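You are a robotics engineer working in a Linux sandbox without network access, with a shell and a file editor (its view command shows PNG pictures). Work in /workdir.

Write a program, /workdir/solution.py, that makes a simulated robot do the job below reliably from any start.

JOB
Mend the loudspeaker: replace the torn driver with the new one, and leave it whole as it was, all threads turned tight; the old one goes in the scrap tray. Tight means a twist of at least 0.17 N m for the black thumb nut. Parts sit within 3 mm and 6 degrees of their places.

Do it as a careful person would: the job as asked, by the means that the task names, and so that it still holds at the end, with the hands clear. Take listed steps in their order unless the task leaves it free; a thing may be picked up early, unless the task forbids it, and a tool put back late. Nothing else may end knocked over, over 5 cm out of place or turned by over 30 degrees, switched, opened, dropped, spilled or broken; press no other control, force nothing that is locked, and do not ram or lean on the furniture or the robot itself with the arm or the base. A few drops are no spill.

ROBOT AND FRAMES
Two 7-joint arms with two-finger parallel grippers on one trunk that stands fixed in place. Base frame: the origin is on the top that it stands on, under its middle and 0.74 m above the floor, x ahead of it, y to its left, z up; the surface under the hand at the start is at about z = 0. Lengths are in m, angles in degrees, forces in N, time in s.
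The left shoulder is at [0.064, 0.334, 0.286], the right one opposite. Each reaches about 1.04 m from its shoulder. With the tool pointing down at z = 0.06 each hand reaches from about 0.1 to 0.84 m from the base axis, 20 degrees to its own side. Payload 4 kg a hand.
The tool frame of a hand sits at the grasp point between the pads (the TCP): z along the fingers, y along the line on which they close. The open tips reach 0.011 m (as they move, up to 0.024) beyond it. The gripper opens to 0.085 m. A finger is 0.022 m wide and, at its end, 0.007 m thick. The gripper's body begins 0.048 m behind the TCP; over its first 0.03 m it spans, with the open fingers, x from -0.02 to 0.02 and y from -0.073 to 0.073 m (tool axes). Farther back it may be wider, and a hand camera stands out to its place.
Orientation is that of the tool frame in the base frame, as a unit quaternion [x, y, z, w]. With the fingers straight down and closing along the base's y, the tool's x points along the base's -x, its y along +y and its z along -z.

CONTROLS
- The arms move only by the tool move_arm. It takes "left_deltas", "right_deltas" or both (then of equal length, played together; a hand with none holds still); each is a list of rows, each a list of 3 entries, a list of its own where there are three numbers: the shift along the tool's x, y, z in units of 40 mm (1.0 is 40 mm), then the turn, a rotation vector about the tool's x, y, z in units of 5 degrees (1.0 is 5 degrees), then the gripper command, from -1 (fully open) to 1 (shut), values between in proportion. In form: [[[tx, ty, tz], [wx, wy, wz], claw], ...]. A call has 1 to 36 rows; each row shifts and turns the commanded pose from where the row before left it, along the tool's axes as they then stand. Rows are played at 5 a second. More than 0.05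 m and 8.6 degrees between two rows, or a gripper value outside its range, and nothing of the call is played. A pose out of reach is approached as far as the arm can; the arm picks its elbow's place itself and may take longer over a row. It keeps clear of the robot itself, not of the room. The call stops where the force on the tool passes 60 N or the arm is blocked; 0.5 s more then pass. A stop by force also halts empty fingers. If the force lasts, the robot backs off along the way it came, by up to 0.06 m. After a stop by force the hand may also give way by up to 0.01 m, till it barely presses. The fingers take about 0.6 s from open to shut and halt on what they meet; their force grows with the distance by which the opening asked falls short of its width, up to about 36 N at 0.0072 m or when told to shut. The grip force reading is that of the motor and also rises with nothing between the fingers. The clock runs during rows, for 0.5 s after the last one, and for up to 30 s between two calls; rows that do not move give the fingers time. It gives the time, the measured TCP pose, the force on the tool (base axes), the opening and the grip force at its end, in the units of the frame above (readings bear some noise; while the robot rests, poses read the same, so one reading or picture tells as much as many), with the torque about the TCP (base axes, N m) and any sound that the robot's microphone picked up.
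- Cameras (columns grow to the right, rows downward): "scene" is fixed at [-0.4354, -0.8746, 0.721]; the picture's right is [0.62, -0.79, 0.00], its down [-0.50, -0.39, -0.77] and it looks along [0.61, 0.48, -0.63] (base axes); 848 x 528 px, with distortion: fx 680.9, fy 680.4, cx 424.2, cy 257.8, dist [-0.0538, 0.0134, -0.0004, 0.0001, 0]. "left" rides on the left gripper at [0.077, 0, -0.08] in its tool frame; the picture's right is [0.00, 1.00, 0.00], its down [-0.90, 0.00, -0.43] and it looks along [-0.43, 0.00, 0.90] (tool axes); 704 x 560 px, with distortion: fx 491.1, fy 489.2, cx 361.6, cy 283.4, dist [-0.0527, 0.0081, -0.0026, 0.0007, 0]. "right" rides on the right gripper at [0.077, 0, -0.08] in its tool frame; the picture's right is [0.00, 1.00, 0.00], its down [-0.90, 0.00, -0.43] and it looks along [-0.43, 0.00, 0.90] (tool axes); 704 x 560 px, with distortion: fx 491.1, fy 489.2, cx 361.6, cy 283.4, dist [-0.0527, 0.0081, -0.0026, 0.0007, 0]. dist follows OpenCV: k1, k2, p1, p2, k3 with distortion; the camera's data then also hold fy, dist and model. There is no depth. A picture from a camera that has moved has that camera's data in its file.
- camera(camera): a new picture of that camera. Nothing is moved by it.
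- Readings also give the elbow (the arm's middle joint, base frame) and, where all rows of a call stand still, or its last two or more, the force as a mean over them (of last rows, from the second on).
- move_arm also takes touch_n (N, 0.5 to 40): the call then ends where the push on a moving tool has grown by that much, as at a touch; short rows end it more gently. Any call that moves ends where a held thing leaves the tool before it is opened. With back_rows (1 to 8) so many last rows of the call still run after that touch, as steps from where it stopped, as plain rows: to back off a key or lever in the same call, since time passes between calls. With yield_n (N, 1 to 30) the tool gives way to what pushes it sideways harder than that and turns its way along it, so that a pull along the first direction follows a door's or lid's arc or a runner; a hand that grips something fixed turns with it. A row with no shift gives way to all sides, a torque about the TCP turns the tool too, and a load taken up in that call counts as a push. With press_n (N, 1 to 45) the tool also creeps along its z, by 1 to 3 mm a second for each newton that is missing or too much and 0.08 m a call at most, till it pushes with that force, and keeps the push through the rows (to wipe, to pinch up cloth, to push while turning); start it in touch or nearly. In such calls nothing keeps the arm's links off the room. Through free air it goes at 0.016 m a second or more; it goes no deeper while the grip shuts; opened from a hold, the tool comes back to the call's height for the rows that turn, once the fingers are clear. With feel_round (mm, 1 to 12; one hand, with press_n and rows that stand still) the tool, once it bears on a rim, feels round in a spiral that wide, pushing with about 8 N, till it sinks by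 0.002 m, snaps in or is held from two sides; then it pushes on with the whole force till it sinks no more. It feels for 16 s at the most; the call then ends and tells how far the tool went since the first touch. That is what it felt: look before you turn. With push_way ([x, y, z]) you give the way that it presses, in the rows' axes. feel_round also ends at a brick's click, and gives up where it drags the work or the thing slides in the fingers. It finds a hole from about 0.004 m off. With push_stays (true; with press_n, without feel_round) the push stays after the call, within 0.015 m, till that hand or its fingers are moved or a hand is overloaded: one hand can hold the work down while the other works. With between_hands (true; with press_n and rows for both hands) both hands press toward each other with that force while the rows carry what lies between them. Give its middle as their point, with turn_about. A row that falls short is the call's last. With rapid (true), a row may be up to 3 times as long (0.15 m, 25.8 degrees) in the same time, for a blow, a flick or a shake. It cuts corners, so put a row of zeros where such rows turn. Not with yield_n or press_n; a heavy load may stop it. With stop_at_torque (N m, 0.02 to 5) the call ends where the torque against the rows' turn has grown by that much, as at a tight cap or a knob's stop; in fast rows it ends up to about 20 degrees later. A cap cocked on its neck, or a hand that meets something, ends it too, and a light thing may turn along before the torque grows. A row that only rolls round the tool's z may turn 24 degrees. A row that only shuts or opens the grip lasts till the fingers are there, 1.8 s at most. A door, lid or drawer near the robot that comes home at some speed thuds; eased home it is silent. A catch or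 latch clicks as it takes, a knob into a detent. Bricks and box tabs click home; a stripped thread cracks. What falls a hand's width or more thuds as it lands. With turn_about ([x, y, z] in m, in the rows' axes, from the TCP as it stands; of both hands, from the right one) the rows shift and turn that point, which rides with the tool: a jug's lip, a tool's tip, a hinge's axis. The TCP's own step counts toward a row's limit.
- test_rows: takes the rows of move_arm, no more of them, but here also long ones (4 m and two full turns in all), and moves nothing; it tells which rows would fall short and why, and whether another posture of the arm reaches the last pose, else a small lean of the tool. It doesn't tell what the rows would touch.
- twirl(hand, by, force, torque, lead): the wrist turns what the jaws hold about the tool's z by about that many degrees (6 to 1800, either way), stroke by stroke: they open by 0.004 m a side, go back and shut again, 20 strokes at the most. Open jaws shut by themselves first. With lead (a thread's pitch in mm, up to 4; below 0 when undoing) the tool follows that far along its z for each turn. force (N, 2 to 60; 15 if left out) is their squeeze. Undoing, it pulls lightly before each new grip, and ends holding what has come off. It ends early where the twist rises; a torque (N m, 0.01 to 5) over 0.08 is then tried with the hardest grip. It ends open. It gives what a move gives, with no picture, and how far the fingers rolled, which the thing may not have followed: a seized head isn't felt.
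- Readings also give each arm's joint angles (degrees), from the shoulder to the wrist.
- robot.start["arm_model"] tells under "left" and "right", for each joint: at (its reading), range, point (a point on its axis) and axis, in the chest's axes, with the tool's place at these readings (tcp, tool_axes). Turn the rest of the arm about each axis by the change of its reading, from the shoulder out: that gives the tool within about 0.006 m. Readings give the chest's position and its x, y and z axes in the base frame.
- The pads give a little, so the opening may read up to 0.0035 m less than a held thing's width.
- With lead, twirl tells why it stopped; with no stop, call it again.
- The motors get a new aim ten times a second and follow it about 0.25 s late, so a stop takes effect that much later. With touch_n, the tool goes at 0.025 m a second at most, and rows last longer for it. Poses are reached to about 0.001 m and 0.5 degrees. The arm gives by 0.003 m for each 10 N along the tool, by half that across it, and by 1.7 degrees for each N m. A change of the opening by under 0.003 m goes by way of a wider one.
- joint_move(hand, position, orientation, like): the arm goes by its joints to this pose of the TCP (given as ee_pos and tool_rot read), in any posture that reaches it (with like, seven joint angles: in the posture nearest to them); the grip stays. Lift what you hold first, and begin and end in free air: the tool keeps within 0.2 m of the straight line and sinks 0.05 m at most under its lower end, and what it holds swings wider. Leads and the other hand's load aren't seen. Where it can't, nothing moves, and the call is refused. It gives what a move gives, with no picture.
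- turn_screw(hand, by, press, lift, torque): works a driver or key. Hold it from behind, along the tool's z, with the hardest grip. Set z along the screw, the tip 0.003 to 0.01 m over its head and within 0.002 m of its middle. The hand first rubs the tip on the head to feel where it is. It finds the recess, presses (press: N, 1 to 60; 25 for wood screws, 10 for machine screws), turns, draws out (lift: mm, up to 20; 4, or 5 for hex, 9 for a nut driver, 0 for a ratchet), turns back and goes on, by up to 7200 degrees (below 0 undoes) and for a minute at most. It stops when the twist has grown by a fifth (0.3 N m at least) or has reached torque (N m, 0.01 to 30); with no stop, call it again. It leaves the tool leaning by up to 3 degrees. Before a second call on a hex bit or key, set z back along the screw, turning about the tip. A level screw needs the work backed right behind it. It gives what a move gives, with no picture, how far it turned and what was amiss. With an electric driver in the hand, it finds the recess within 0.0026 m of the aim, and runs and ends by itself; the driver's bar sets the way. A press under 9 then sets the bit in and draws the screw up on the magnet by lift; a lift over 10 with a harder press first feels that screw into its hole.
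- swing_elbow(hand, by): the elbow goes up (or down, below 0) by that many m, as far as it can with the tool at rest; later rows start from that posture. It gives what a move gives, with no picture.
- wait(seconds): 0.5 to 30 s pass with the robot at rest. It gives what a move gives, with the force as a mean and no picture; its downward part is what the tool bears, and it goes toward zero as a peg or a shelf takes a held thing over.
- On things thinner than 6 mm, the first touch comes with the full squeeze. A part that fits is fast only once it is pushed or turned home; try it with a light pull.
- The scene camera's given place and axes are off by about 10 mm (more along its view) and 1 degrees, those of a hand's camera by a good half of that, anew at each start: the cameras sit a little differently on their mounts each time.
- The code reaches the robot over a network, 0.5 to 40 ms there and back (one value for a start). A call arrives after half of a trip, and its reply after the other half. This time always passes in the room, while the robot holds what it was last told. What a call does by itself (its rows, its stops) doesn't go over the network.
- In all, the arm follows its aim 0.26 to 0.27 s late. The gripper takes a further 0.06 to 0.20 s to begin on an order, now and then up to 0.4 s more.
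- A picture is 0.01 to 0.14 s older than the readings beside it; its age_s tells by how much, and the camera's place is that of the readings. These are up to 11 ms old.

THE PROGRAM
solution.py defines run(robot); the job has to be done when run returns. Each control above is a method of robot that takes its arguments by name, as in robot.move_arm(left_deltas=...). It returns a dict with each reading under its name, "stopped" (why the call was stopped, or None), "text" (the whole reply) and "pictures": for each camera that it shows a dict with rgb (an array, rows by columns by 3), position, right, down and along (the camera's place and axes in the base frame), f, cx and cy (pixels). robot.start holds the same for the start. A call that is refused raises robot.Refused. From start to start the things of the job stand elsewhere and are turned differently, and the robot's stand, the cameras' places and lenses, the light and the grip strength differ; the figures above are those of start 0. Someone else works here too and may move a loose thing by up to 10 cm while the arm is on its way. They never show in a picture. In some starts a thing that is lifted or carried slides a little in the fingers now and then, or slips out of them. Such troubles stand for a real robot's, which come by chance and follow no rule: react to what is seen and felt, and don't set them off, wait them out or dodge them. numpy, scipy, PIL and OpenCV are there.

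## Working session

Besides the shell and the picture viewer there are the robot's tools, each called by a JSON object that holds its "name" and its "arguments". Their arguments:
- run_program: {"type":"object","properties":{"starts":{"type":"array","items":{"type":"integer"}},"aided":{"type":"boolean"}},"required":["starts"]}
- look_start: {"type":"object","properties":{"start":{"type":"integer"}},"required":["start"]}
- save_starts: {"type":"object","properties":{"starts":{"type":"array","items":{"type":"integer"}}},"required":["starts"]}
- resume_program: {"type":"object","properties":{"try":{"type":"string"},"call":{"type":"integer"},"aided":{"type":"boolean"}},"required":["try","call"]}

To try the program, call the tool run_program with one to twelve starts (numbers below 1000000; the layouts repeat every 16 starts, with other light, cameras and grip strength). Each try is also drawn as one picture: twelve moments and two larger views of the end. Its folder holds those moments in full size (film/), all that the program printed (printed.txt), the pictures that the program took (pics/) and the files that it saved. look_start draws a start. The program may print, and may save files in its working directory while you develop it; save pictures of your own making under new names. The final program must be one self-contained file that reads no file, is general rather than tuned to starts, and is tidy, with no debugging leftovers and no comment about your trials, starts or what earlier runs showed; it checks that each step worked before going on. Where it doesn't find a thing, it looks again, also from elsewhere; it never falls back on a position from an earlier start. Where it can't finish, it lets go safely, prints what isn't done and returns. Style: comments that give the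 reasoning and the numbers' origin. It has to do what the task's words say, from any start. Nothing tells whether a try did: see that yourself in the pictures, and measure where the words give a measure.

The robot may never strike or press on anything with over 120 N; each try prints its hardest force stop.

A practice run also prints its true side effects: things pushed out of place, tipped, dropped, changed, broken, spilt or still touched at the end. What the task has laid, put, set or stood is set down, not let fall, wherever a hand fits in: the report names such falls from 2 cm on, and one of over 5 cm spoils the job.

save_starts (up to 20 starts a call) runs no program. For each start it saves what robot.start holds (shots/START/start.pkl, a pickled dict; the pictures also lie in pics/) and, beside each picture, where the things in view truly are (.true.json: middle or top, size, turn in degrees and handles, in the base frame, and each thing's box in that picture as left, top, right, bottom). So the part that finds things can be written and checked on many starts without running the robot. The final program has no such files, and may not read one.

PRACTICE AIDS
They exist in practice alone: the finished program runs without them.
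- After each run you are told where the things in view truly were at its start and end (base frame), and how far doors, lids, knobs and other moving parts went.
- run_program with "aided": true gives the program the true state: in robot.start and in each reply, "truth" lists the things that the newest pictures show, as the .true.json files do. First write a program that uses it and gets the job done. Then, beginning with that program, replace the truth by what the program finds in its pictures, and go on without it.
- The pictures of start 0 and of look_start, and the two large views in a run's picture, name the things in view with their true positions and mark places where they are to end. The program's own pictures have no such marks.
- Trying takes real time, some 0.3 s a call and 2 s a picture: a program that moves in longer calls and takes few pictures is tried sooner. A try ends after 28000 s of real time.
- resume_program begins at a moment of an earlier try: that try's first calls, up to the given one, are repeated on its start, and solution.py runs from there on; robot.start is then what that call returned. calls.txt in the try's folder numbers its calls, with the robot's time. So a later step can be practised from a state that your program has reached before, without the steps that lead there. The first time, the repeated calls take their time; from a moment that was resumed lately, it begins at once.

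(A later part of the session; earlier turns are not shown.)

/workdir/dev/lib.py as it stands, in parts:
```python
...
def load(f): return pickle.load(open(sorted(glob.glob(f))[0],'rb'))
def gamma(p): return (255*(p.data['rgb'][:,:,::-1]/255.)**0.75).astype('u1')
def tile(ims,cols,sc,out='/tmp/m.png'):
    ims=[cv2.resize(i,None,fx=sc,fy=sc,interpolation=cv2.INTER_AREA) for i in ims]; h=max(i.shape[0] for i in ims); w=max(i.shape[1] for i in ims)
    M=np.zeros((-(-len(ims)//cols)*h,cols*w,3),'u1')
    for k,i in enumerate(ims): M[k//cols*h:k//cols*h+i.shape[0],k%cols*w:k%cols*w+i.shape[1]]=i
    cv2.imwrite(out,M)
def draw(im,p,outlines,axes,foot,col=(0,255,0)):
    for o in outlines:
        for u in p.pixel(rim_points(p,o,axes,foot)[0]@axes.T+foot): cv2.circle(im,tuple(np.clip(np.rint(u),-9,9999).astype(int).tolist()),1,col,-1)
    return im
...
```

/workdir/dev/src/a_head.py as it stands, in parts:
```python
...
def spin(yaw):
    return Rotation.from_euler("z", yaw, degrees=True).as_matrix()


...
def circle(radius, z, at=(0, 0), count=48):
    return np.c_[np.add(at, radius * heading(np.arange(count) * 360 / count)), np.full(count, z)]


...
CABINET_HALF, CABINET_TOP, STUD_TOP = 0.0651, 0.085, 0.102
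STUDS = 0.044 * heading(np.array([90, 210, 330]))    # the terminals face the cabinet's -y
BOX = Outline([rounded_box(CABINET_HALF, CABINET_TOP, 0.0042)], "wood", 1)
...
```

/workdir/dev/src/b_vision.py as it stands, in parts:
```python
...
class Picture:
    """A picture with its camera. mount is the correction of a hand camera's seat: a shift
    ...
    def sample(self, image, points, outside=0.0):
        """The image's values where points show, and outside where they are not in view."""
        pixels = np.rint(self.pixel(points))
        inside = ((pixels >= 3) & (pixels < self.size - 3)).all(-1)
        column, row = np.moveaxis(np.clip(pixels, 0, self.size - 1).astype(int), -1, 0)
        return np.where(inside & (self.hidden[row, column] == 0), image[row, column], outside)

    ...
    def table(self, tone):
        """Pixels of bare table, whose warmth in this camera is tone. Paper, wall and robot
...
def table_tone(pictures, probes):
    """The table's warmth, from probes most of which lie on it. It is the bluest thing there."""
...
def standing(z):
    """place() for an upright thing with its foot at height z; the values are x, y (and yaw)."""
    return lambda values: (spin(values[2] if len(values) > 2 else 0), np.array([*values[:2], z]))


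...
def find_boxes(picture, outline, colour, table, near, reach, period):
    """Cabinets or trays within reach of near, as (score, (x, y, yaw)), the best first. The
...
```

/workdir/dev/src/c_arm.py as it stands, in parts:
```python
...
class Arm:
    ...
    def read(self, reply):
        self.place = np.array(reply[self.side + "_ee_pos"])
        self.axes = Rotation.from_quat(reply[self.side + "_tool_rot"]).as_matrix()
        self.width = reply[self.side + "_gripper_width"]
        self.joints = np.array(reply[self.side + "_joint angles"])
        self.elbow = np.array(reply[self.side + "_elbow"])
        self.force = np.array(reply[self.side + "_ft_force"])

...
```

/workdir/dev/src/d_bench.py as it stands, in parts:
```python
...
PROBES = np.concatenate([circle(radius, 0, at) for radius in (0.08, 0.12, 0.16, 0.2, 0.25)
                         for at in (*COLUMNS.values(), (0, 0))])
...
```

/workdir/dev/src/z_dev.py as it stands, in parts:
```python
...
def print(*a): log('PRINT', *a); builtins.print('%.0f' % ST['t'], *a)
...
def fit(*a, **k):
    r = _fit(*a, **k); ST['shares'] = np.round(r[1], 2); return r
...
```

```bash
cd /workdir && cut -c1-260 runs/013_start11/log.txt | head -90; cat dev/p1.py
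```

```text
   0.0 STEP 0 find the things calls 0 cpu 0
   0.0   hints [array([  89.9, -171.7])]
   9.6   drive right (215.9 -171.7 421.6 y-0.0 t0.0) top 0.42 q3 -2 off [ 0.5  0.1 -0.6]
  20.7   drive left (389.1 140.0 420.0 y-30.0 t0.0) top 0.42 q3 10 off [-0.9  0.1  0.9]
  25.5   drive right (194.9 158.5 435.3 y45.0 t25.0) top 0.44 q3 -24 off [-1.6 -1.6  1.2]
  29.2   drive right (230.9 271.3 417.6 y75.0 t35.0) top 0.44 q3 -28 off [-0.7  1.   1.5]
  34.1   drive right (69.1 144.3 438.5 y75.0 t12.0) top 0.44 q3 -31 off [ 1.3 -0.3 -0.6]
  34.1   find_cabinet [0.59] [  0.092  -0.179 143.367] tone -0.009 | err [ 0.1 -6.8  0. ] yaw -0.6 tilt 0
  37.7   drive left (285.5 247.9 420.0 y-20.0 t0.0) top 0.42 q3 14 off [-0.4 -1.   0.9]
  49.6   drive right (127.2 -154.8 159.0 y-90.0 t0.0) top 0.44 q3 -14 off [-1.2  1.1  0.1]
  54.2   drive right (153.3 -162.5 229.4 y-45.0 t-12.0) top 0.23 q3 13 off [0.2 0.4 0.4]
  58.2   drive right (36.9 -164.4 219.5 y-15.0 t30.0) top 0.23 q3 -38 off [ 0.9  1.8 -0.2]
  64.3   drive right (57.9 -164.0 163.0 y45.0 t-12.0) top 0.22 q3 7 off [ 1.3 -1.5  1.5]
  68.8   drive right (147.2 -173.5 233.3 y90.0 t0.0) top 0.23 q3 18 off [0.5 0.  0.5]
  77.5    swing right [159. -18. 137. 142. -16.  45. 141.]
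  77.5   drive right (149.6 -172.0 140.1 y150.0 t30.0) top 0.23 q3 137 off [-0.7  0.1  1.7]
  86.4    swing right [ 92. -14.  42. 134.   1.  70. 143.]
  86.4   drive right (132.2 -225.4 230.6 y195.0 t15.0) top 0.33 q3 42 off [ 0.6  0.3 -1.3]
  91.2   drive right (74.1 -140.6 159.0 y240.0 t0.0) top 0.33 q3 18 off [3.1 0.5 0.5]
  91.2   calibrate right [ 3.9  0.1 11.6] [ 0.245 -0.515 -0.513] n 492 rms 0.55
 101.4   drive right (83.1 -163.5 339.9 y120.0 t12.0) top 0.34 q3 5 off [-3.3 -0.9 -1.6]
 101.4   see_cabinet True [0.96] [  93.5 -172. ] 144.21 | err [1.5 0.4 0. ] yaw 0.2 tilt 0
 101.4   likely the new driver [array([169.5,  43.7])]
 106.4    swing right [ 73.  -8.  42. 100.  -6.  86.  89.]
 106.4   drive right (279.6 -157.5 379.3 y120.0 t12.0) top 0.38 q3 42 off [ 0.1 -1.3  0.6]
 106.4   see_cabinet True [0.91] [  93.3 -172.1] 144.23 | err [1.3 0.3 0. ] yaw 0.2 tilt 0
 109.6   drive right (222.6 -58.7 375.2 y120.0 t25.0) top 0.38 q3 36 off [-1.5  2.4 -0.6]
 109.6   see_cabinet True [0.93] [  93.3 -172.4] 144.29 | err [1.2 0.  0. ] yaw 0.3 tilt 0
 109.6   spot_tray [0.96] [ 0.129  0.167 37.286] | err [ 2.5 -2.3  0. ] yaw 0.3 tilt 0
 109.6   likely the new driver [array([168.5,  42.4])]
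 115.0   drive right (-77.4 -232.0 375.2 y120.0 t25.0) top 0.38 q3 -14 off [ 0.4 -1.6  0.5]
 115.0   see_cabinet True [0.94] [  93.6 -172.3] 144.24 | err [1.6 0.1 0. ] yaw 0.2 tilt 0
 118.2   drive right (-70.8 -243.3 421.6 y120.0 t0.0) top 0.42 q3 -29 off [ 0.3 -0.9 -0.9]
 118.2   see_cabinet True [0.95] [  93.6 -172.1] 144.18 | err [1.6 0.3 0. ] yaw 0.2 tilt 0
 123.5   drive right (183.0 -318.1 438.5 y105.0 t12.0) top 0.44 q3 29 off [-1.6 -1.9 -1. ]
 123.5   see_cabinet True [1.] [  93.3 -171.9] 144.22 | err [1.2 0.5 0. ] yaw 0.2 tilt 0
 128.4   drive right (186.1 -18.1 435.3 y105.0 t25.0) top 0.44 q3 29 off [-1.4  2.  -0.4]
 128.4   likely the new driver [array([170.8,  40.5])]
 132.7   drive right (173.3 31.0 202.0 y105.0 t12.0) top 0.44 q3 27 off [ 0.6 -1.3 -0.3]
 132.7   likely the new driver [array([169.8,  41.2])]
 132.7   find_part the new driver [1. 1.] [169.   41.5   0. ] | err [1.  0.5 0. ] yaw 89.0 tilt 0
 132.7 nearest nut R 0.123 L 0.538
 143.9    swing right [-33.  15.  62.  92. -13.  81.  16.]
 143.9   drive right (126.0 -704.2 330.0 y-80.0 t0.0) top 0.33 q3 62 off [-2.1 -2.7  0. ]
 151.3   drive left (120.8 -204.6 159.0 y75.0 t0.0) top 0.42 q3 6 off [ 2.4  1.8 -0.7]
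 160.4   drive left (113.0 -120.3 233.3 y-15.0 t0.0) top 0.33 q3 -12 off [ 1.4 -0.6 -0.1]
 163.9   drive left (44.2 -184.0 151.0 y-30.0 t15.0) top 0.26 q3 -10 off [-0.3 -0.8 -1.1]
 173.6   drive left (135.8 -168.3 159.0 y-120.0 t0.0) top 0.33 q3 -30 off [1.3 1.  3.9]
 179.7    swing left [ 39.  18. -34. 115. -27.  40.  85.]
 179.7   drive left (94.9 -92.6 219.5 y-135.0 t30.0) top 0.22 q3 -34 off [-0.1 -1.1 -1. ]
 184.4   drive left (139.4 -171.9 140.1 y-180.0 t30.0) top 0.22 q3 -34 off [-1.   0.4  0.5]
 189.5   drive left (38.6 -203.9 229.4 y-210.0 t-12.0) top 0.23 q3 -29 off [0.9 0.7 1.3]
 194.0   drive left (135.8 -175.6 159.0 y-240.0 t0.0) top 0.23 q3 -38 off [-0.2 -1.4 -0.3]
 194.0   calibrate left [-0.2 -5.2  3.9] [ 0.236 -0.392  0.4  ] n 492 rms 0.38
 197.5 idle (123.9 -706.9 330.0 y-79.9 t0.0) [-32.9  14.6  61.6  92.5 -13.   80.7  15.9] towards column -93.53279015364363
 197.5 tilt 0 from -249 ....XXXXXXXXXX.X..... [12, 18, 12, 5, 10, 5, 9, -9, -21, -26, -22, -20, -18, 4, 5, 7, 5, 7, 19, 14, 14] left hand would fall short: row 4 (row 4: the arm would meet the other arm; short by 0.004 m and 0.0 degrees; no clear posture reach
 197.5 tilt 8 from -249 X..XX..XXXXXXX..XX.XX [-4, 10, 0, 2, 8, 8, 12, 0, -3, -11, -8, -9, -1, 5, 11, 7, 6, -1, 6, 1, -6] left hand would fall short: row 4 (row 4: the arm would meet the other arm; short by 0.033 m and 0.0 degrees; no clear posture reaches the
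 197.5 tilt -8 from -249 .....XXXXXXXXXXXXXXX. [27, 28, 20, 9, 7, 4, -1, -5, -37, -42, -36, -41, -20, 2, 0, 9, 7, 14, 29, 26, 29] left hand would fall short: row 1, 2, 3, 4 (row 1: the arm would meet the other arm; short by 0.0 m and 33.0 degrees; another post
 197.5 PRINT The loudspeaker is mended.
 199.5 END calls 106 pics 29 cpu 11
def probe(job):
    b=job.bench
    nut=min(b.nuts,key=lambda n:min(length(n.foot[:2]-a.column) for a in job.arms))
    arm=max(job.arms,key=lambda a:length(nut.foot[:2]-a.column)); idle=job.other(arm)
    R=length(nut.foot[:2]-idle.column); log('nearest nut R %.3f L %.3f'%(R,length(nut.foot[:2]-arm.column)))
    out=bearing(nut.foot[:2]-arm.column)
    job.make_room(arm,Hold.planned(nut,0).poses(nut.foot,[out]))
    if not arm.mount.any(): job.calibrate(arm)
    if R>0.14: return
    job.rise(arm,0.2); arm.grip(0.036); log('idle',P(idle.pose),idle.joints,'towards column',bearing(idle.column-nut.foot[:2]))
    for tilt in (0,8,-8):
        hold=Hold.planned(nut,tilt); s=''; m=''
        yaws=out+np.arange(-160,161,16); poses=hold.poses(nut.foot,yaws)
        for p in poses:
            mid=arm.pose.copy(); mid[3:]=p[3:]
            rep=job.robot.r.test_rows(**{arm.side+'_deltas':arm.rows([(arm.pose+mid)/2,mid,(mid+p)/2,p])})
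            s+='.' if 'every row' in rep['text'] else 'X'
            if s[-1]=='X': why=rep['text'][-300:]
        gap=from_stands(placed(np.concatenate(hand_pieces(0.036)),poses)).min(1)
        log('tilt',tilt,'from %.0f'%yaws[0],s,np.round(gap*1000).astype(int).tolist(), why if 'X' in s else '')
```

```bash
cd /workdir && cut -c1-220 runs/013_start4/log.txt | head -80; cat dev/lib.py dev/pk.py dev/mont.py dev/sub.py; cat /tmp/f.sh
```

```text
   0.0 STEP 0 find the things calls 0 cpu 0
   0.0   hints [array([ 219.5, -249.1])]
   5.8   drive right (214.9 -266.6 339.9 y-105.0 t12.0) top 0.34 q3 3 off [ 1.3 -0.5  0.9]
  17.4   drive left (267.8 210.0 420.0 y-30.0 t0.0) top 0.42 q3 13 off [-1.8 -0.1 -0.2]
  24.0   drive right (170.2 151.7 375.2 y30.0 t25.0) top 0.38 q3 -27 off [ 1.   0.1 -2.2]
  27.4   drive left (351.1 85.7 420.0 y-40.0 t0.0) top 0.42 q3 11 off [ 1.3 -0.2 -0.7]
  30.6   drive right (205.2 258.6 417.6 y60.0 t35.0) top 0.42 q3 -30 off [-1.  -2.3 -1.7]
  30.6    test: right hand would fall short: row 3, 4, 5, 6, 7, 8 (row 3: the arm would meet the other arm; short by 0.027 m and 2.0 degrees; another posture of the arm reaches the last pose)
  30.6    replan: the robot would fall short
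  39.4    swing right [ 31.  12. -46.  78. -15.  86.  73.]
  39.4   drive right (87.8 79.7 435.3 y150.0 t25.0) top 0.44 q3 -46 off [-1.9 -1.4  1.1]
  43.2   drive left (267.8 210.0 330.0 y-30.0 t0.0) top 0.42 q3 12 off [ 2.6  1.1 -0.5]
  48.1    swing right [ 64.  26. -22.  65. -25.  85.  82.]
  48.1   drive right (-0.7 191.6 417.6 y165.0 t35.0) top 0.44 q3 -22 off [ 1.8 -0.3 -1.1]
  48.1    test: right hand would fall short: row 4, 9, 10, 11, 12, 13, 14, 15, 16, 17 (row 4: the arm would meet the other arm; short by 0.011 m and 0.0 degrees; no clear posture reaches the last pose from here)
  48.1    replan: the robot would fall short
  54.6    swing left [  4.  15. -46.  90.  11.  80. -11.]
  54.6   drive left (351.1 85.7 330.0 y-40.0 t0.0) top 0.33 q3 -46 off [ 2.7 -0.9  1.4]
  54.6    test: right hand would fall short: row 16, 17, 18, 19, 20 (row 16: the arm would meet the robot's body; short by 0.009 m and 4.0 degrees; no clear posture reaches the last pose from here)
  54.6    replan: the robot would fall short
  58.3    swing left [  6.  13. -45.  75.   9.  96.  -9.]
  58.3   drive left (351.1 85.7 420.0 y-40.0 t0.0) top 0.42 q3 -45 off [-2.4  1.9  1. ]
  58.3    test: right hand would fall short: row 4, 6, 7, 8, 9, 10, 11, 12, 13, 14, 15, 16, 17 (row 4: the arm would meet the other arm; short by 0.004 m and 0.0 degrees; no clear posture reaches the last pose from here)
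  58.3    replan: the robot would fall short
  65.6   drive right (101.7 -93.6 420.0 y80.0 t0.0) top 0.42 q3 -15 off [-0.2  1.1 -0.4]
  70.2   drive left (143.2 302.9 374.6 y-90.0 t-15.0) top 0.42 q3 -22 off [ 0.3 -0.4 -2. ]
  74.6   drive right (285.5 -247.9 420.0 y20.0 t0.0) top 0.42 q3 11 off [1.4 2.4 1.8]
  82.2    swing left [ 49.  -9. -25.  96. -11.  69.  18.]
  82.2   drive left (98.2 -49.3 435.3 y-90.0 t25.0) top 0.44 q3 -25 off [ 3.3  2.6 -1.5]
  82.2   find_cabinet [0.89] [  0.232  -0.24  246.035] tone -0.072 | err [3.4 8.4 0. ] yaw 0.0 tilt 0
  87.2   drive right (243.9 -484.3 420.0 y-40.0 t0.0) top 0.42 q3 37 off [-0.8  1.7  0.9]
  97.6   drive left (273.5 -232.8 159.0 y-225.0 t0.0) top 0.43 q3 -36 off [-2.1 -2.8 -2.3]
 103.2   drive left (288.8 -240.3 219.5 y-180.0 t30.0) top 0.22 q3 -37 off [-0.4  0.4  2.2]
 107.5    swing right [ -6. -15.  38.  95.  10.  97. -16.]
 107.5   drive right (180.0 -537.8 420.0 y-60.0 t0.0) top 0.42 q3 38 off [ 1.1 -0.6  1.7]
 113.0   drive left (265.8 -255.5 163.0 y-135.0 t-12.0) top 0.22 q3 -13 off [-0.6  1.4 -0.1]
 118.2   drive left (209.7 -186.7 140.1 y-105.0 t30.0) top 0.20 q3 -30 off [ 0.1 -1.2  2.1]
 122.4   drive left (286.1 -231.5 233.3 y-75.0 t0.0) top 0.26 q3 -8 off [-1.8  0.9  1.4]
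 126.9   drive left (202.4 -263.9 163.0 y-30.0 t-12.0) top 0.23 q3 -1 off [ 1.  -0.4  0.5]
 134.3   drive left (199.6 -185.6 229.4 y60.0 t-12.0) top 0.23 q3 19 off [ 0.7 -1.7  0.2]
 137.8   drive left (266.5 -264.7 159.0 y90.0 t0.0) top 0.23 q3 28 off [-1.6 -0.6 -0.9]
 137.8   calibrate left [1.1 1.  2.6] [0.99  0.114 0.646] n 491 rms 0.44
 143.6    swing right [-38.  11.  40.  92.  -7.  80.   9.]
 143.6   drive right (190.0 -687.1 330.0 y-70.0 t0.0) top 0.42 q3 40 off [ 1.  -1.  -0.6]
 154.7   drive left (202.1 -189.3 335.2 y-60.0 t25.0) top 0.34 q3 -2 off [0.1 0.9 0.6]
 154.7   see_cabinet True [0.98] [ 227.9 -248.2] 245.61 | err [-0.2  0.5  0. ] yaw -0.4 tilt 0
 154.7   spot_tray [0.99] [  0.381  -0.398 142.669] | err [-2.4  0.9  0. ] yaw -0.3 tilt 0
 154.7   likely the new driver [array([ 186.9, -439.2])]
 158.9   drive left (402.1 -189.3 335.2 y-60.0 t25.0) top 0.34 q3 -1 off [-1.8  2.3  1.2]
 158.9   see_cabinet True [0.99] [ 228.  -246.9] 245.49 | err [-0.1  1.8  0. ] yaw -0.5 tilt 0
 162.2   drive left (340.6 -82.7 339.9 y-60.0 t12.0) top 0.34 q3 -1 off [ 1.3  0.1 -1.2]
 162.2   see_cabinet True [1.] [ 227.  -247.9] 245.49 | err [-1.2  0.8  0. ] yaw -0.5 tilt 0
 166.4   drive left (140.6 -82.7 339.9 y-60.0 t12.0) top 0.34 q3 -10 off [ 2.4  0.6 -1.4]
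 166.4   see_cabinet True [0.85] [ 225.3 -252.5] 245.60 | err [-2.8 -3.7  0. ] yaw -0.4 tilt 0
 171.0   drive left (46.7 -183.5 335.2 y-105.0 t25.0) top 0.34 q3 -18 off [-0.3 -2.1  2.1]
 171.0   see_cabinet True [0.92] [ 227.8 -248.9] 245.56 | err [-0.4 -0.2  0. ] yaw -0.4 tilt 0
 174.5   drive left (131.5 -274.9 417.6 y-90.0 t35.0) top 0.42 q3 -13 off [ 0.7 -0.1 -1.6]
 174.5   see_cabinet True [0.96] [ 228.5 -248.7] 245.61 | err [0.4 0.1 0. ] yaw -0.4 tilt 0
 174.5   likely the new driver [array([ 187.5, -436.7])]
 178.8   drive left (331.5 -354.7 335.2 y-90.0 t25.0) top 0.42 q3 -10 off [2.5 0.8 4.7]
 178.8   see_cabinet True [1.] [ 228.5 -247.7] 245.64 | err [0.4 1.1 0. ] yaw -0.4 tilt 0
 178.8   likely the new driver [array([ 186.2, -435.7])]
 182.3   drive left (249.5 -330.8 359.0 y-120.0 t35.0) top 0.36 q3 -26 off [ 0.4  0.2 -1. ]
 182.3   likely the new driver [array([ 187.2, -437.2])]
 186.5   drive left (221.4 -403.0 155.1 y-135.0 t25.0) top 0.36 q3 -23 off [-1.   1.5  0. ]
 186.5   likely the new driver [array([ 187.9, -438.2])]
 186.5   find_part the new driver [1. 1.] [ 187.6 -436.8    0. ] | err [-0.4  0.2  0. ] yaw 138.0 tilt 0
 186.5 nearest nut R 0.144 L 0.618
 186.5 PRINT The loudspeaker is mended.
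 188.8 END calls 108 pics 25 cpu 10
import glob,pickle,json,os,time
exec(''.join(open(f).read() for f in sorted(glob.glob('/workdir/dev/src/[a-y]_*.py'))))
np.set_printoptions(precision=2, suppress=True, linewidth=200)
def load(f): return pickle.load(open(sorted(glob.glob(f))[0],'rb'))
def gamma(p): return (255*(p.data['rgb'][:,:,::-1]/255.)**0.75).astype('u1')
def tile(ims,cols,sc,out='/tmp/m.png'):
    ims=[cv2.resize(i,None,fx=sc,fy=sc,interpolation=cv2.INTER_AREA) for i in ims]; h=max(i.shape[0] for i in ims); w=max(i.shape[1] for i in ims)
    M=np.zeros((-(-len(ims)//cols)*h,cols*w,3),'u1')
    for k,i in enumerate(ims): M[k//cols*h:k//cols*h+i.shape[0],k%cols*w:k%cols*w+i.shape[1]]=i
    cv2.imwrite(out,M)
def draw(im,p,outlines,axes,foot,col=(0,255,0)):
    for o in outlines:
        for u in p.pixel(rim_points(p,o,axes,foot)[0]@axes.T+foot): cv2.circle(im,tuple(np.clip(np.rint(u),-9,9999).astype(int).tolist()),1,col,-1)
    return im
def truths(i):
    d={}
    for j in [k for k in map(int,os.listdir('/workdir/shots')) if k%16==i%16]:
      for f in ('scene','left','right'):
        for x in json.load(open(f'/workdir/shots/{j}/pics/000_{f}.true.json'))['things']:
            if 'centre' in x: d[x['name']]=x
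    return d
import sys,pickle,cv2,numpy as np
out,cols,sc=sys.argv[1],int(sys.argv[2]),float(sys.argv[3])
ims=[]
for f in sys.argv[4:]:
    i=pickle.load(open(f,'rb'))['pic']['rgb'][:,:,::-1]
    i=cv2.resize(i,None,fx=sc,fy=sc,interpolation=cv2.INTER_AREA); i=(255*(i/255.)**0.8).astype('u1')
    cv2.putText(i,f.split('/')[-1][4:-4],(4,14),0,0.45,(0,255,255),1); ims.append(i)
while len(ims)%cols: ims.append(ims[0]*0)
cv2.imwrite(out,np.vstack([np.hstack(ims[k:k+cols]) for k in range(0,len(ims),cols)]))
import sys,cv2,numpy as np
# mont.py out cols scale files...
out,cols,sc=sys.argv[1],int(sys.argv[2]),float(sys.argv[3])
ims=[]
for f in sys.argv[4:]:
    crop=None
    if ':' in f: f,c=f.split(':'); crop=list(map(int,c.split(',')))
    i=cv2.imread(f)
    if crop: i=i[crop[1]:crop[3],crop[0]:crop[2]]
    i=cv2.resize(i,None,fx=sc,fy=sc,interpolation=cv2.INTER_CUBIC if sc>1 else cv2.INTER_AREA)
    cv2.putText(i,f.split('/')[-1][:-4],(4,14),0,0.45,(0,255,255),1); ims.append(i)
h=max(i.shape[0] for i in ims);w=max(i.shape[1] for i in ims)
rows=(len(ims)+cols-1)//cols
M=np.zeros((rows*h,cols*w,3),np.uint8)
for k,i in enumerate(ims): M[k//cols*h:k//cols*h+i.shape[0],k%cols*w:k%cols*w+i.shape[1]]=i
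cv2.imwrite(out,M)
import glob
def sub(a,b):
    hits=[f for f in sorted(glob.glob('/workdir/dev/src/*.py')) if a in open(f).read()]
    assert len(hits)==1,(a,hits); s=open(hits[0]).read(); assert s.count(a)==1,(a,s.count(a)); open(hits[0],'w').write(s.replace(a,b))
grep -v -e 'pick nut' | sed 's/the //g; s/spacer //; s/ in its place/ >seat/; s/ on table/ >table/; s/ in scrap tray/ >tray/; s/ [0-9.]*s$//; s/0\.\([0-9][0-9]\)[0-9]/.\1/g' | cut -c1-150
```

```bash
cd /workdir && cat >> dev/lib.py <<'EOF'
def cam(f,mount=None):
    d=load(f); rgb=d['pic']['rgb']
    if rgb.ndim<3: rgb=cv2.imdecode(rgb,cv2.IMREAD_UNCHANGED)
    p=Picture({**d['pic'],'rgb':rgb}, d['mount'] if mount is None else mount)
    if 'hidden' in d: p.hidden=np.unpackbits(d['hidden'])[:p.hidden.size].reshape(p.hidden.shape).copy()
    return p,d
def label(im,t): cv2.putText(im,t,(6,24),0,0.8,(0,255,255),2); return im
EOF
cat > /tmp/a.py <<'EOF'
exec(open('/workdir/dev/lib.py').read())
ims=[];ims2=[]
for f in ['runs/013_start14/cam_0006.8.pkl','runs/013_start4/cam_0005.8.pkl','runs/013_start11/cam_0009.6.pkl']:
    p,d=cam(f)
    t=[x for x in d['truth'] if 'cabinet' in x['name']][0]
    probes=[circle(r,0,t['centre'][:2]) for r in (0.1,0.14,0.18)]
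    tone=table_tone([p],np.concatenate([PROBES,*probes])); tb=p.table(tone)
    print(f,tone,t['centre'],t['yaw'])
    im=gamma(p); m=im.copy(); m[tb]=(255,0,0); m[p.wood]=(0,255,255); m[p.hidden>0]=(0,0,0)
    for sc,g in find_boxes(p,BOX,p.wood,tb,p.place,0.5,90):
        pose,sh=fit(p,[BOX],standing(0),g,(0.01,0.01,8))
        feet = np.concatenate([circle(0.001, CABINET_TOP + 0.002, stud, 6) for stud in STUDS])
        wood = [p.sample(p.wood, feet @ spin(pose[2] + turn).T + np.r_[pose[:2], 0], 0.5).mean() for turn in (0, 90, 180, 270)]
        print(sc,g,pose*[1000,1000,1],sh,np.round(wood,2))
        draw(im,p,[BOX],*standing(0)(pose))
    ims.append(im); ims2.append(m)
tile(ims+ims2,3,0.7)
EOF
python3 /tmp/a.py
```

```text
runs/013_start14/cam_0006.8.pkl 0.0357764 [0.251, -0.267, 0.051] 0.0
0.8733459555584452 [ 0.25 -0.26  0.  ] [ 252.99 -258.86   -0.  ] [0.51] [0. 1. 1. 1.]
runs/013_start4/cam_0005.8.pkl -0.039541304 [0.222, -0.246, 0.051] -114.0
0.8015143455461015 [ 0.22 -0.25 70.  ] [ 219.18 -251.09   66.59] [0.47] [1. 1. 0. 1.]
runs/013_start11/cam_0009.6.pkl -0.009480303 [0.096, -0.167, 0.051] 144.0
0.6225693970918655 [ 0.09 -0.18 50.  ] [  94.76 -172.55   53.77] [0.49] [1.   0.   0.83 0.67]
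```

View /tmp/m.png

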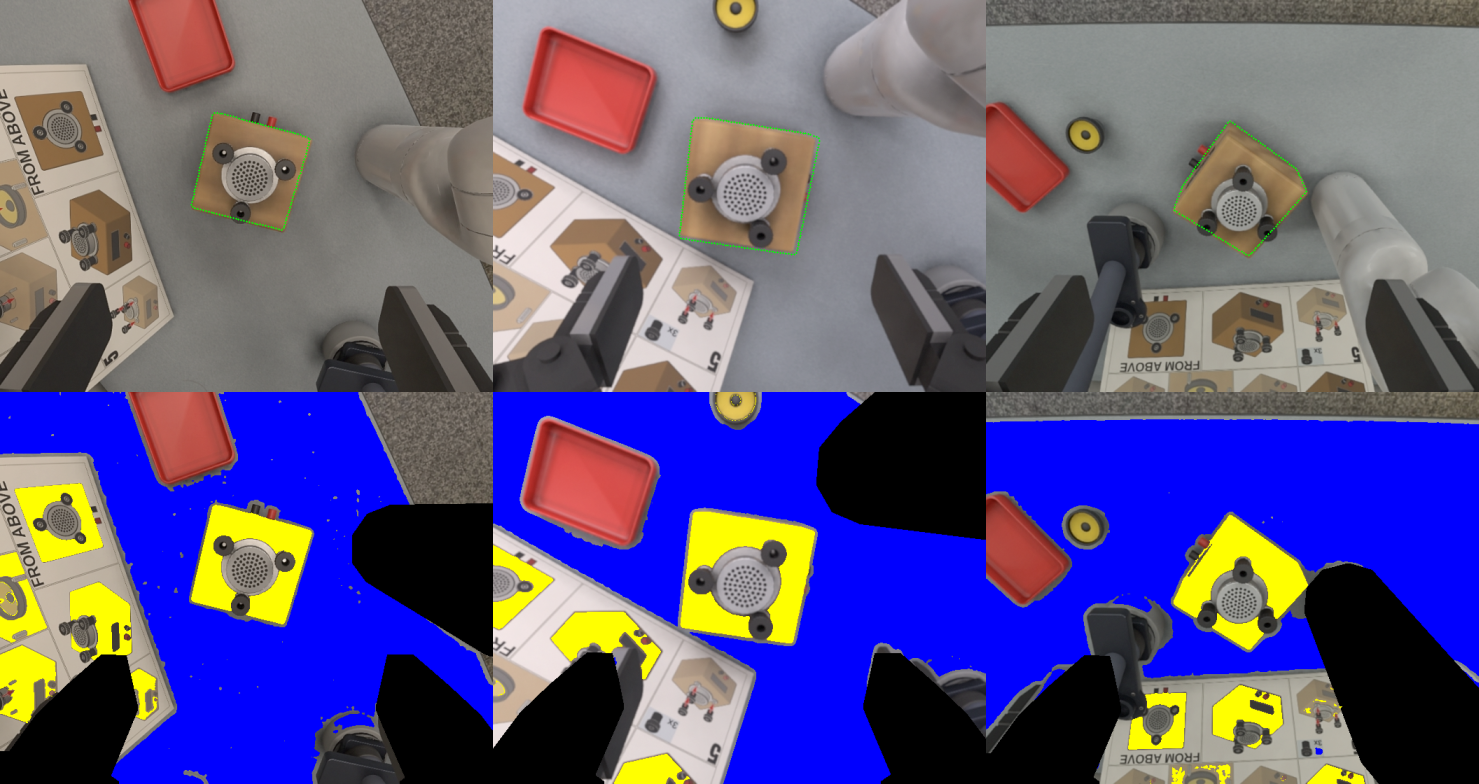

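```bash
cd /workdir && cut -c1-260 runs/013_start14/log.txt | head -30; cat dev/stub.py | head -80
```

```text
   0.0 STEP 0 find the things calls 0 cpu 0
   0.0   hints [array([ 241.7, -238.7])]
   6.8   drive right (250.9 -273.0 438.5 y-75.0 t12.0) top 0.44 q3 1 off [-0.1  0.2 -0.5]
  18.1   drive left (243.9 175.7 420.0 y-40.0 t0.0) top 0.42 q3 -7 off [ 0.2  0.9 -1.3]
  22.9    STOP stopped in row 22 (left hand): the arm was blocked (hand on the other arm); the commanded pose is now the measured one [0.196, 0.0942, 0.4383] [0.1, -1.1, 0.6] 0.0851
  22.9    text ['stops so far: 1']
  22.9 PRINT Trying to find the things: stopped in row 22 (left hand): the arm was blocked (hand on the other arm); the commanded pose is now the measured one
  22.9 STEP 0 find the things calls 9 cpu 2
  22.9   hints [array([ 241.7, -238.7])]
  26.4    STOP stopped in row 9 (left hand): the arm was blocked (hand on the other arm); the commanded pose is now the measured one [0.2189, 0.183, 0.4132] [-2.2, 0.3, 1.1] 0.0851
  26.4    text ['stops so far: 2']
  26.4 PRINT Trying to find the things: stopped in row 9 (left hand): the arm was blocked (hand on the other arm); the commanded pose is now the measured one
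  26.4 STEP 0 find the things calls 12 cpu 3
  26.4   hints [array([ 241.7, -238.7])]
  29.8    STOP stopped in row 9 (left hand): the arm was blocked (hand on the other arm); the commanded pose is now the measured one [0.2457, 0.1694, 0.4185] [-0.3, 0.9, 2.6] 0.0851
  29.8    text ['stops so far: 3']
  29.8 PRINT Trying to find the things: stopped in row 9 (left hand): the arm was blocked (hand on the other arm); the commanded pose is now the measured one
  29.8 STEP 0 find the things calls 15 cpu 4
  29.8   hints [array([ 241.7, -238.7])]
  33.0    STOP stopped in row 9 (left hand): the arm was blocked (hand on the other arm); the commanded pose is now the measured one [0.2661, 0.1582, 0.4207] [-0.8, -0.8, 1.6] 0.0851
  33.0    text ['stops so far: 4']
  33.0 PRINT Trying to find the things: stopped in row 9 (left hand): the arm was blocked (hand on the other arm); the commanded pose is now the measured one
  33.0 PRINT Not done: find the things; probe
  33.0 END calls 18 pics 5 cpu 5
# planner test with a perfect stub robot, things from the truth
exec(open('/workdir/dev/lib.py').read())
import sys
class Stub:
    class Refused(Exception): pass
    def __init__(s,i):
        s.start=load(f'/workdir/shots/{i}/start.pkl'); s.st=dict(s.start); s.t=0; s.job=None
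    def test_rows(s,**k): 
        assert len(list(k.values())[0])<=36
        return {'text':'every row is in reach'}
    def swing_elbow(s,hand,by): s.st[hand+'_joint angles'][2]=0; return s.st
    def move_arm(s,touch_n=None,stop_at_torque=None,**k):
        (key,rows),=k.items(); side=key[:-7]; p=np.array(s.st[side+'_ee_pos']); R=Rotation.from_quat(s.st[side+'_tool_rot']); s.st['stopped']=None
        arm=[a for a in s.job.arms if a.side==side][0]; assert 1<=len(rows)<=36; s.t+=0.5+0.2*len(rows)
        for sh,tu,c in rows:
            assert length(np.array(sh))*0.04<=0.05 and length(np.array(tu))*5<=8.6,(sh,tu)
            p=p+R.apply(np.array(sh)*0.04); R=R*Rotation.from_rotvec(np.array(tu)*5,degrees=True)
        if touch_n and arm.hold and rows[-1][0][2]>0: p[2]+=0.006; s.st['stopped']='asked line'
        if stop_at_torque and (stop_at_torque>0.2 or s.part.undone<150): s.st['stopped']='asked'
        y=bearing(R.as_matrix()[:,1])+90
        s.st[side+'_ee_pos']=p; s.st[side+'_tool_rot']=R.as_quat(); s.st[side+'_gripper_width']=(1-c)/2*0.085 if c<1 else s.part.kind.width
        q=list(s.st[side+'_joint angles']); q[6]=arm.hand*wrap(y-bearing(p[:2]-arm.column)); s.st[side+'_joint angles']=q
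        return s.st
def f(p): return '(%.3f %.3f %.3f y%.0f t%.0f)'%tuple(p)
class J(Job):
    def look(s,arm): return None
    def see_cabinet(s,p): return True
    def see_tray(s,p): return True
    def see_part(s,p,q): return True
    def see_hold(s,a,p): pass
    def calibrate(s,arm): arm.mount+=1e-6
    def aim(s,arm,where,foot,yaw): return foot,yaw
    def shut(s,arm,part): s.robot.part=part; super().shut(arm,part)
    def plan_pick(s,part,where,ch):
        t=time.time(); r=super().plan_pick(part,where,ch); arm,h,take,put,foot=r
        if arm.mount.any(): print('   pick',part.name,where,arm.side,f(take),f(put),'%.1f %.1f'%(s.grips_at(arm,h,part.foot,take[3])[1][0],s.grips_at(arm,h,foot,put[3])[1][0]),'%.1fs'%(time.time()-t))
        return r
    def plan_turning(s,nut,ch):
        arm,h,y=r=super().plan_turning(nut,ch)
        if arm.mount.any() and nut.mounted: print('   turn',nut.name,arm.side,'tilt',h.tilt,'%.0f..%.0f'%(y[0],y[-1]),'%.1f'%s.grips_at(arm,h,nut.foot,y)[1].max())
        return r
    def let_go(s,arm,foot,m):
        if not m and arm.hold.part.kind is NUT: print('        parked',foot[:2])
        super().let_go(arm,foot,m)
    def drive(s,arm,way,onward=()):
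        if V>1 or (V and sys._getframe(1).f_code.co_name=='step_aside'): print('        ',sys._getframe(1).f_code.co_name,arm.side,f(way[-1]),'top %.2f'%max(w[2] for w in way))
        super().drive(arm,way,onward)
    def route(s,arm,a,b):
        try: return super().route(arm,a,b)
        except Replan: print('      NOROUTE',arm.side,f(a),f(b)); raise
    def survey(s):
        b=s.bench; T=s.T; c=T['loudspeaker cabinet']
        b.set_cabinet(np.r_[np.array(c['centre'][:2])+spin(c['yaw'])[:2,:2]@[0,0.0067],c['yaw']])
        t=T.get('scrap tray',dict(centre=[0.13,0.17],yaw=40)); b.tray=np.r_[t['centre'][:2],t['yaw']]; b.new.foot=np.r_[T['new driver']['centre'][:2],0]
        l=T.get('loudspeaker leaflet',dict(centre=[-0.2,-0.15],yaw=90)); lp=np.r_[l['centre'][:2],l['yaw']]
        n=heading(s.normal); d=CELLS[...,:2]@n; back=lp[:2]@n+0.12
        ok=(d<back)&(d>back-0.6)&(length(CELLS[...,:2]-b.cabinet[:2])<0.45)&(from_edges(CELLS,lp,np.array([0.21,0.1]))>0)&~b.footprints(0.01)
        b.empty[:]=ok; b.refresh()
        s.busy=min(s.arms,key=lambda a:length(a.column-b.cabinet[:2])); s.busy.mount+=1e-6
V=int(sys.argv[1])
for i in map(int,sys.argv[2:]):
    r=Stub(i); j=J(r); r.job=j; j.T=truths(i); j.normal={0:0,5:180,11:180}.get(i,45); print('layout',i); t=time.time(); j.mend(); print('  sim %.0f cpu %.0f'%(r.t,time.time()-t))
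```

```bash
cd /workdir && ls runs/013_start14 runs/013_start14/film runs/013_start14/pics; cat runs/013_start14/calls.txt | cut -c1-250 | head -30
```

```text
runs/013_start14:
calls.txt
cam_0006.8.pkl
film
film.png
log.txt
pics
printed.txt
solution.py
state_00.pkl
state_99.pkl

runs/013_start14/film:
00_0s.png
01_0s.png
02_0s.png
03_7s.png
04_15s.png
05_23s.png
06_23s.png
07_23s.png
08_26s.png
09_30s.png
10_30s.png
11_33s.png

runs/013_start14/pics:
000_left.json
000_left.png
000_right.json
000_right.png
000_scene.json
000_scene.png
001_scene.json
001_scene.png
005_right.json
005_right.png
013_scene.json
013_scene.png
016_scene.json
016_scene.png
019_scene.json
019_scene.png
1 0.2 s camera
2 1.2 s test_rows
3 6.8 s move_arm
4 6.8 s camera
5 7.5 s test_rows
6 15.3 s move_arm
7 18.1 s move_arm
8 18.1 s test_rows
9 22.9 s move_arm
10 23.0 s camera
11 24.1 s test_rows
12 26.4 s move_arm
13 26.4 s camera
14 27.6 s test_rows
15 29.8 s move_arm
16 29.8 s camera
17 30.8 s test_rows
18 33.0 s move_arm
```

```bash
cd /workdir && python3 dev/mont.py /tmp/m.png 2 0.85 runs/013_start14/film/0{3,4,5,8}_*.png
```

```text
(no output)
```

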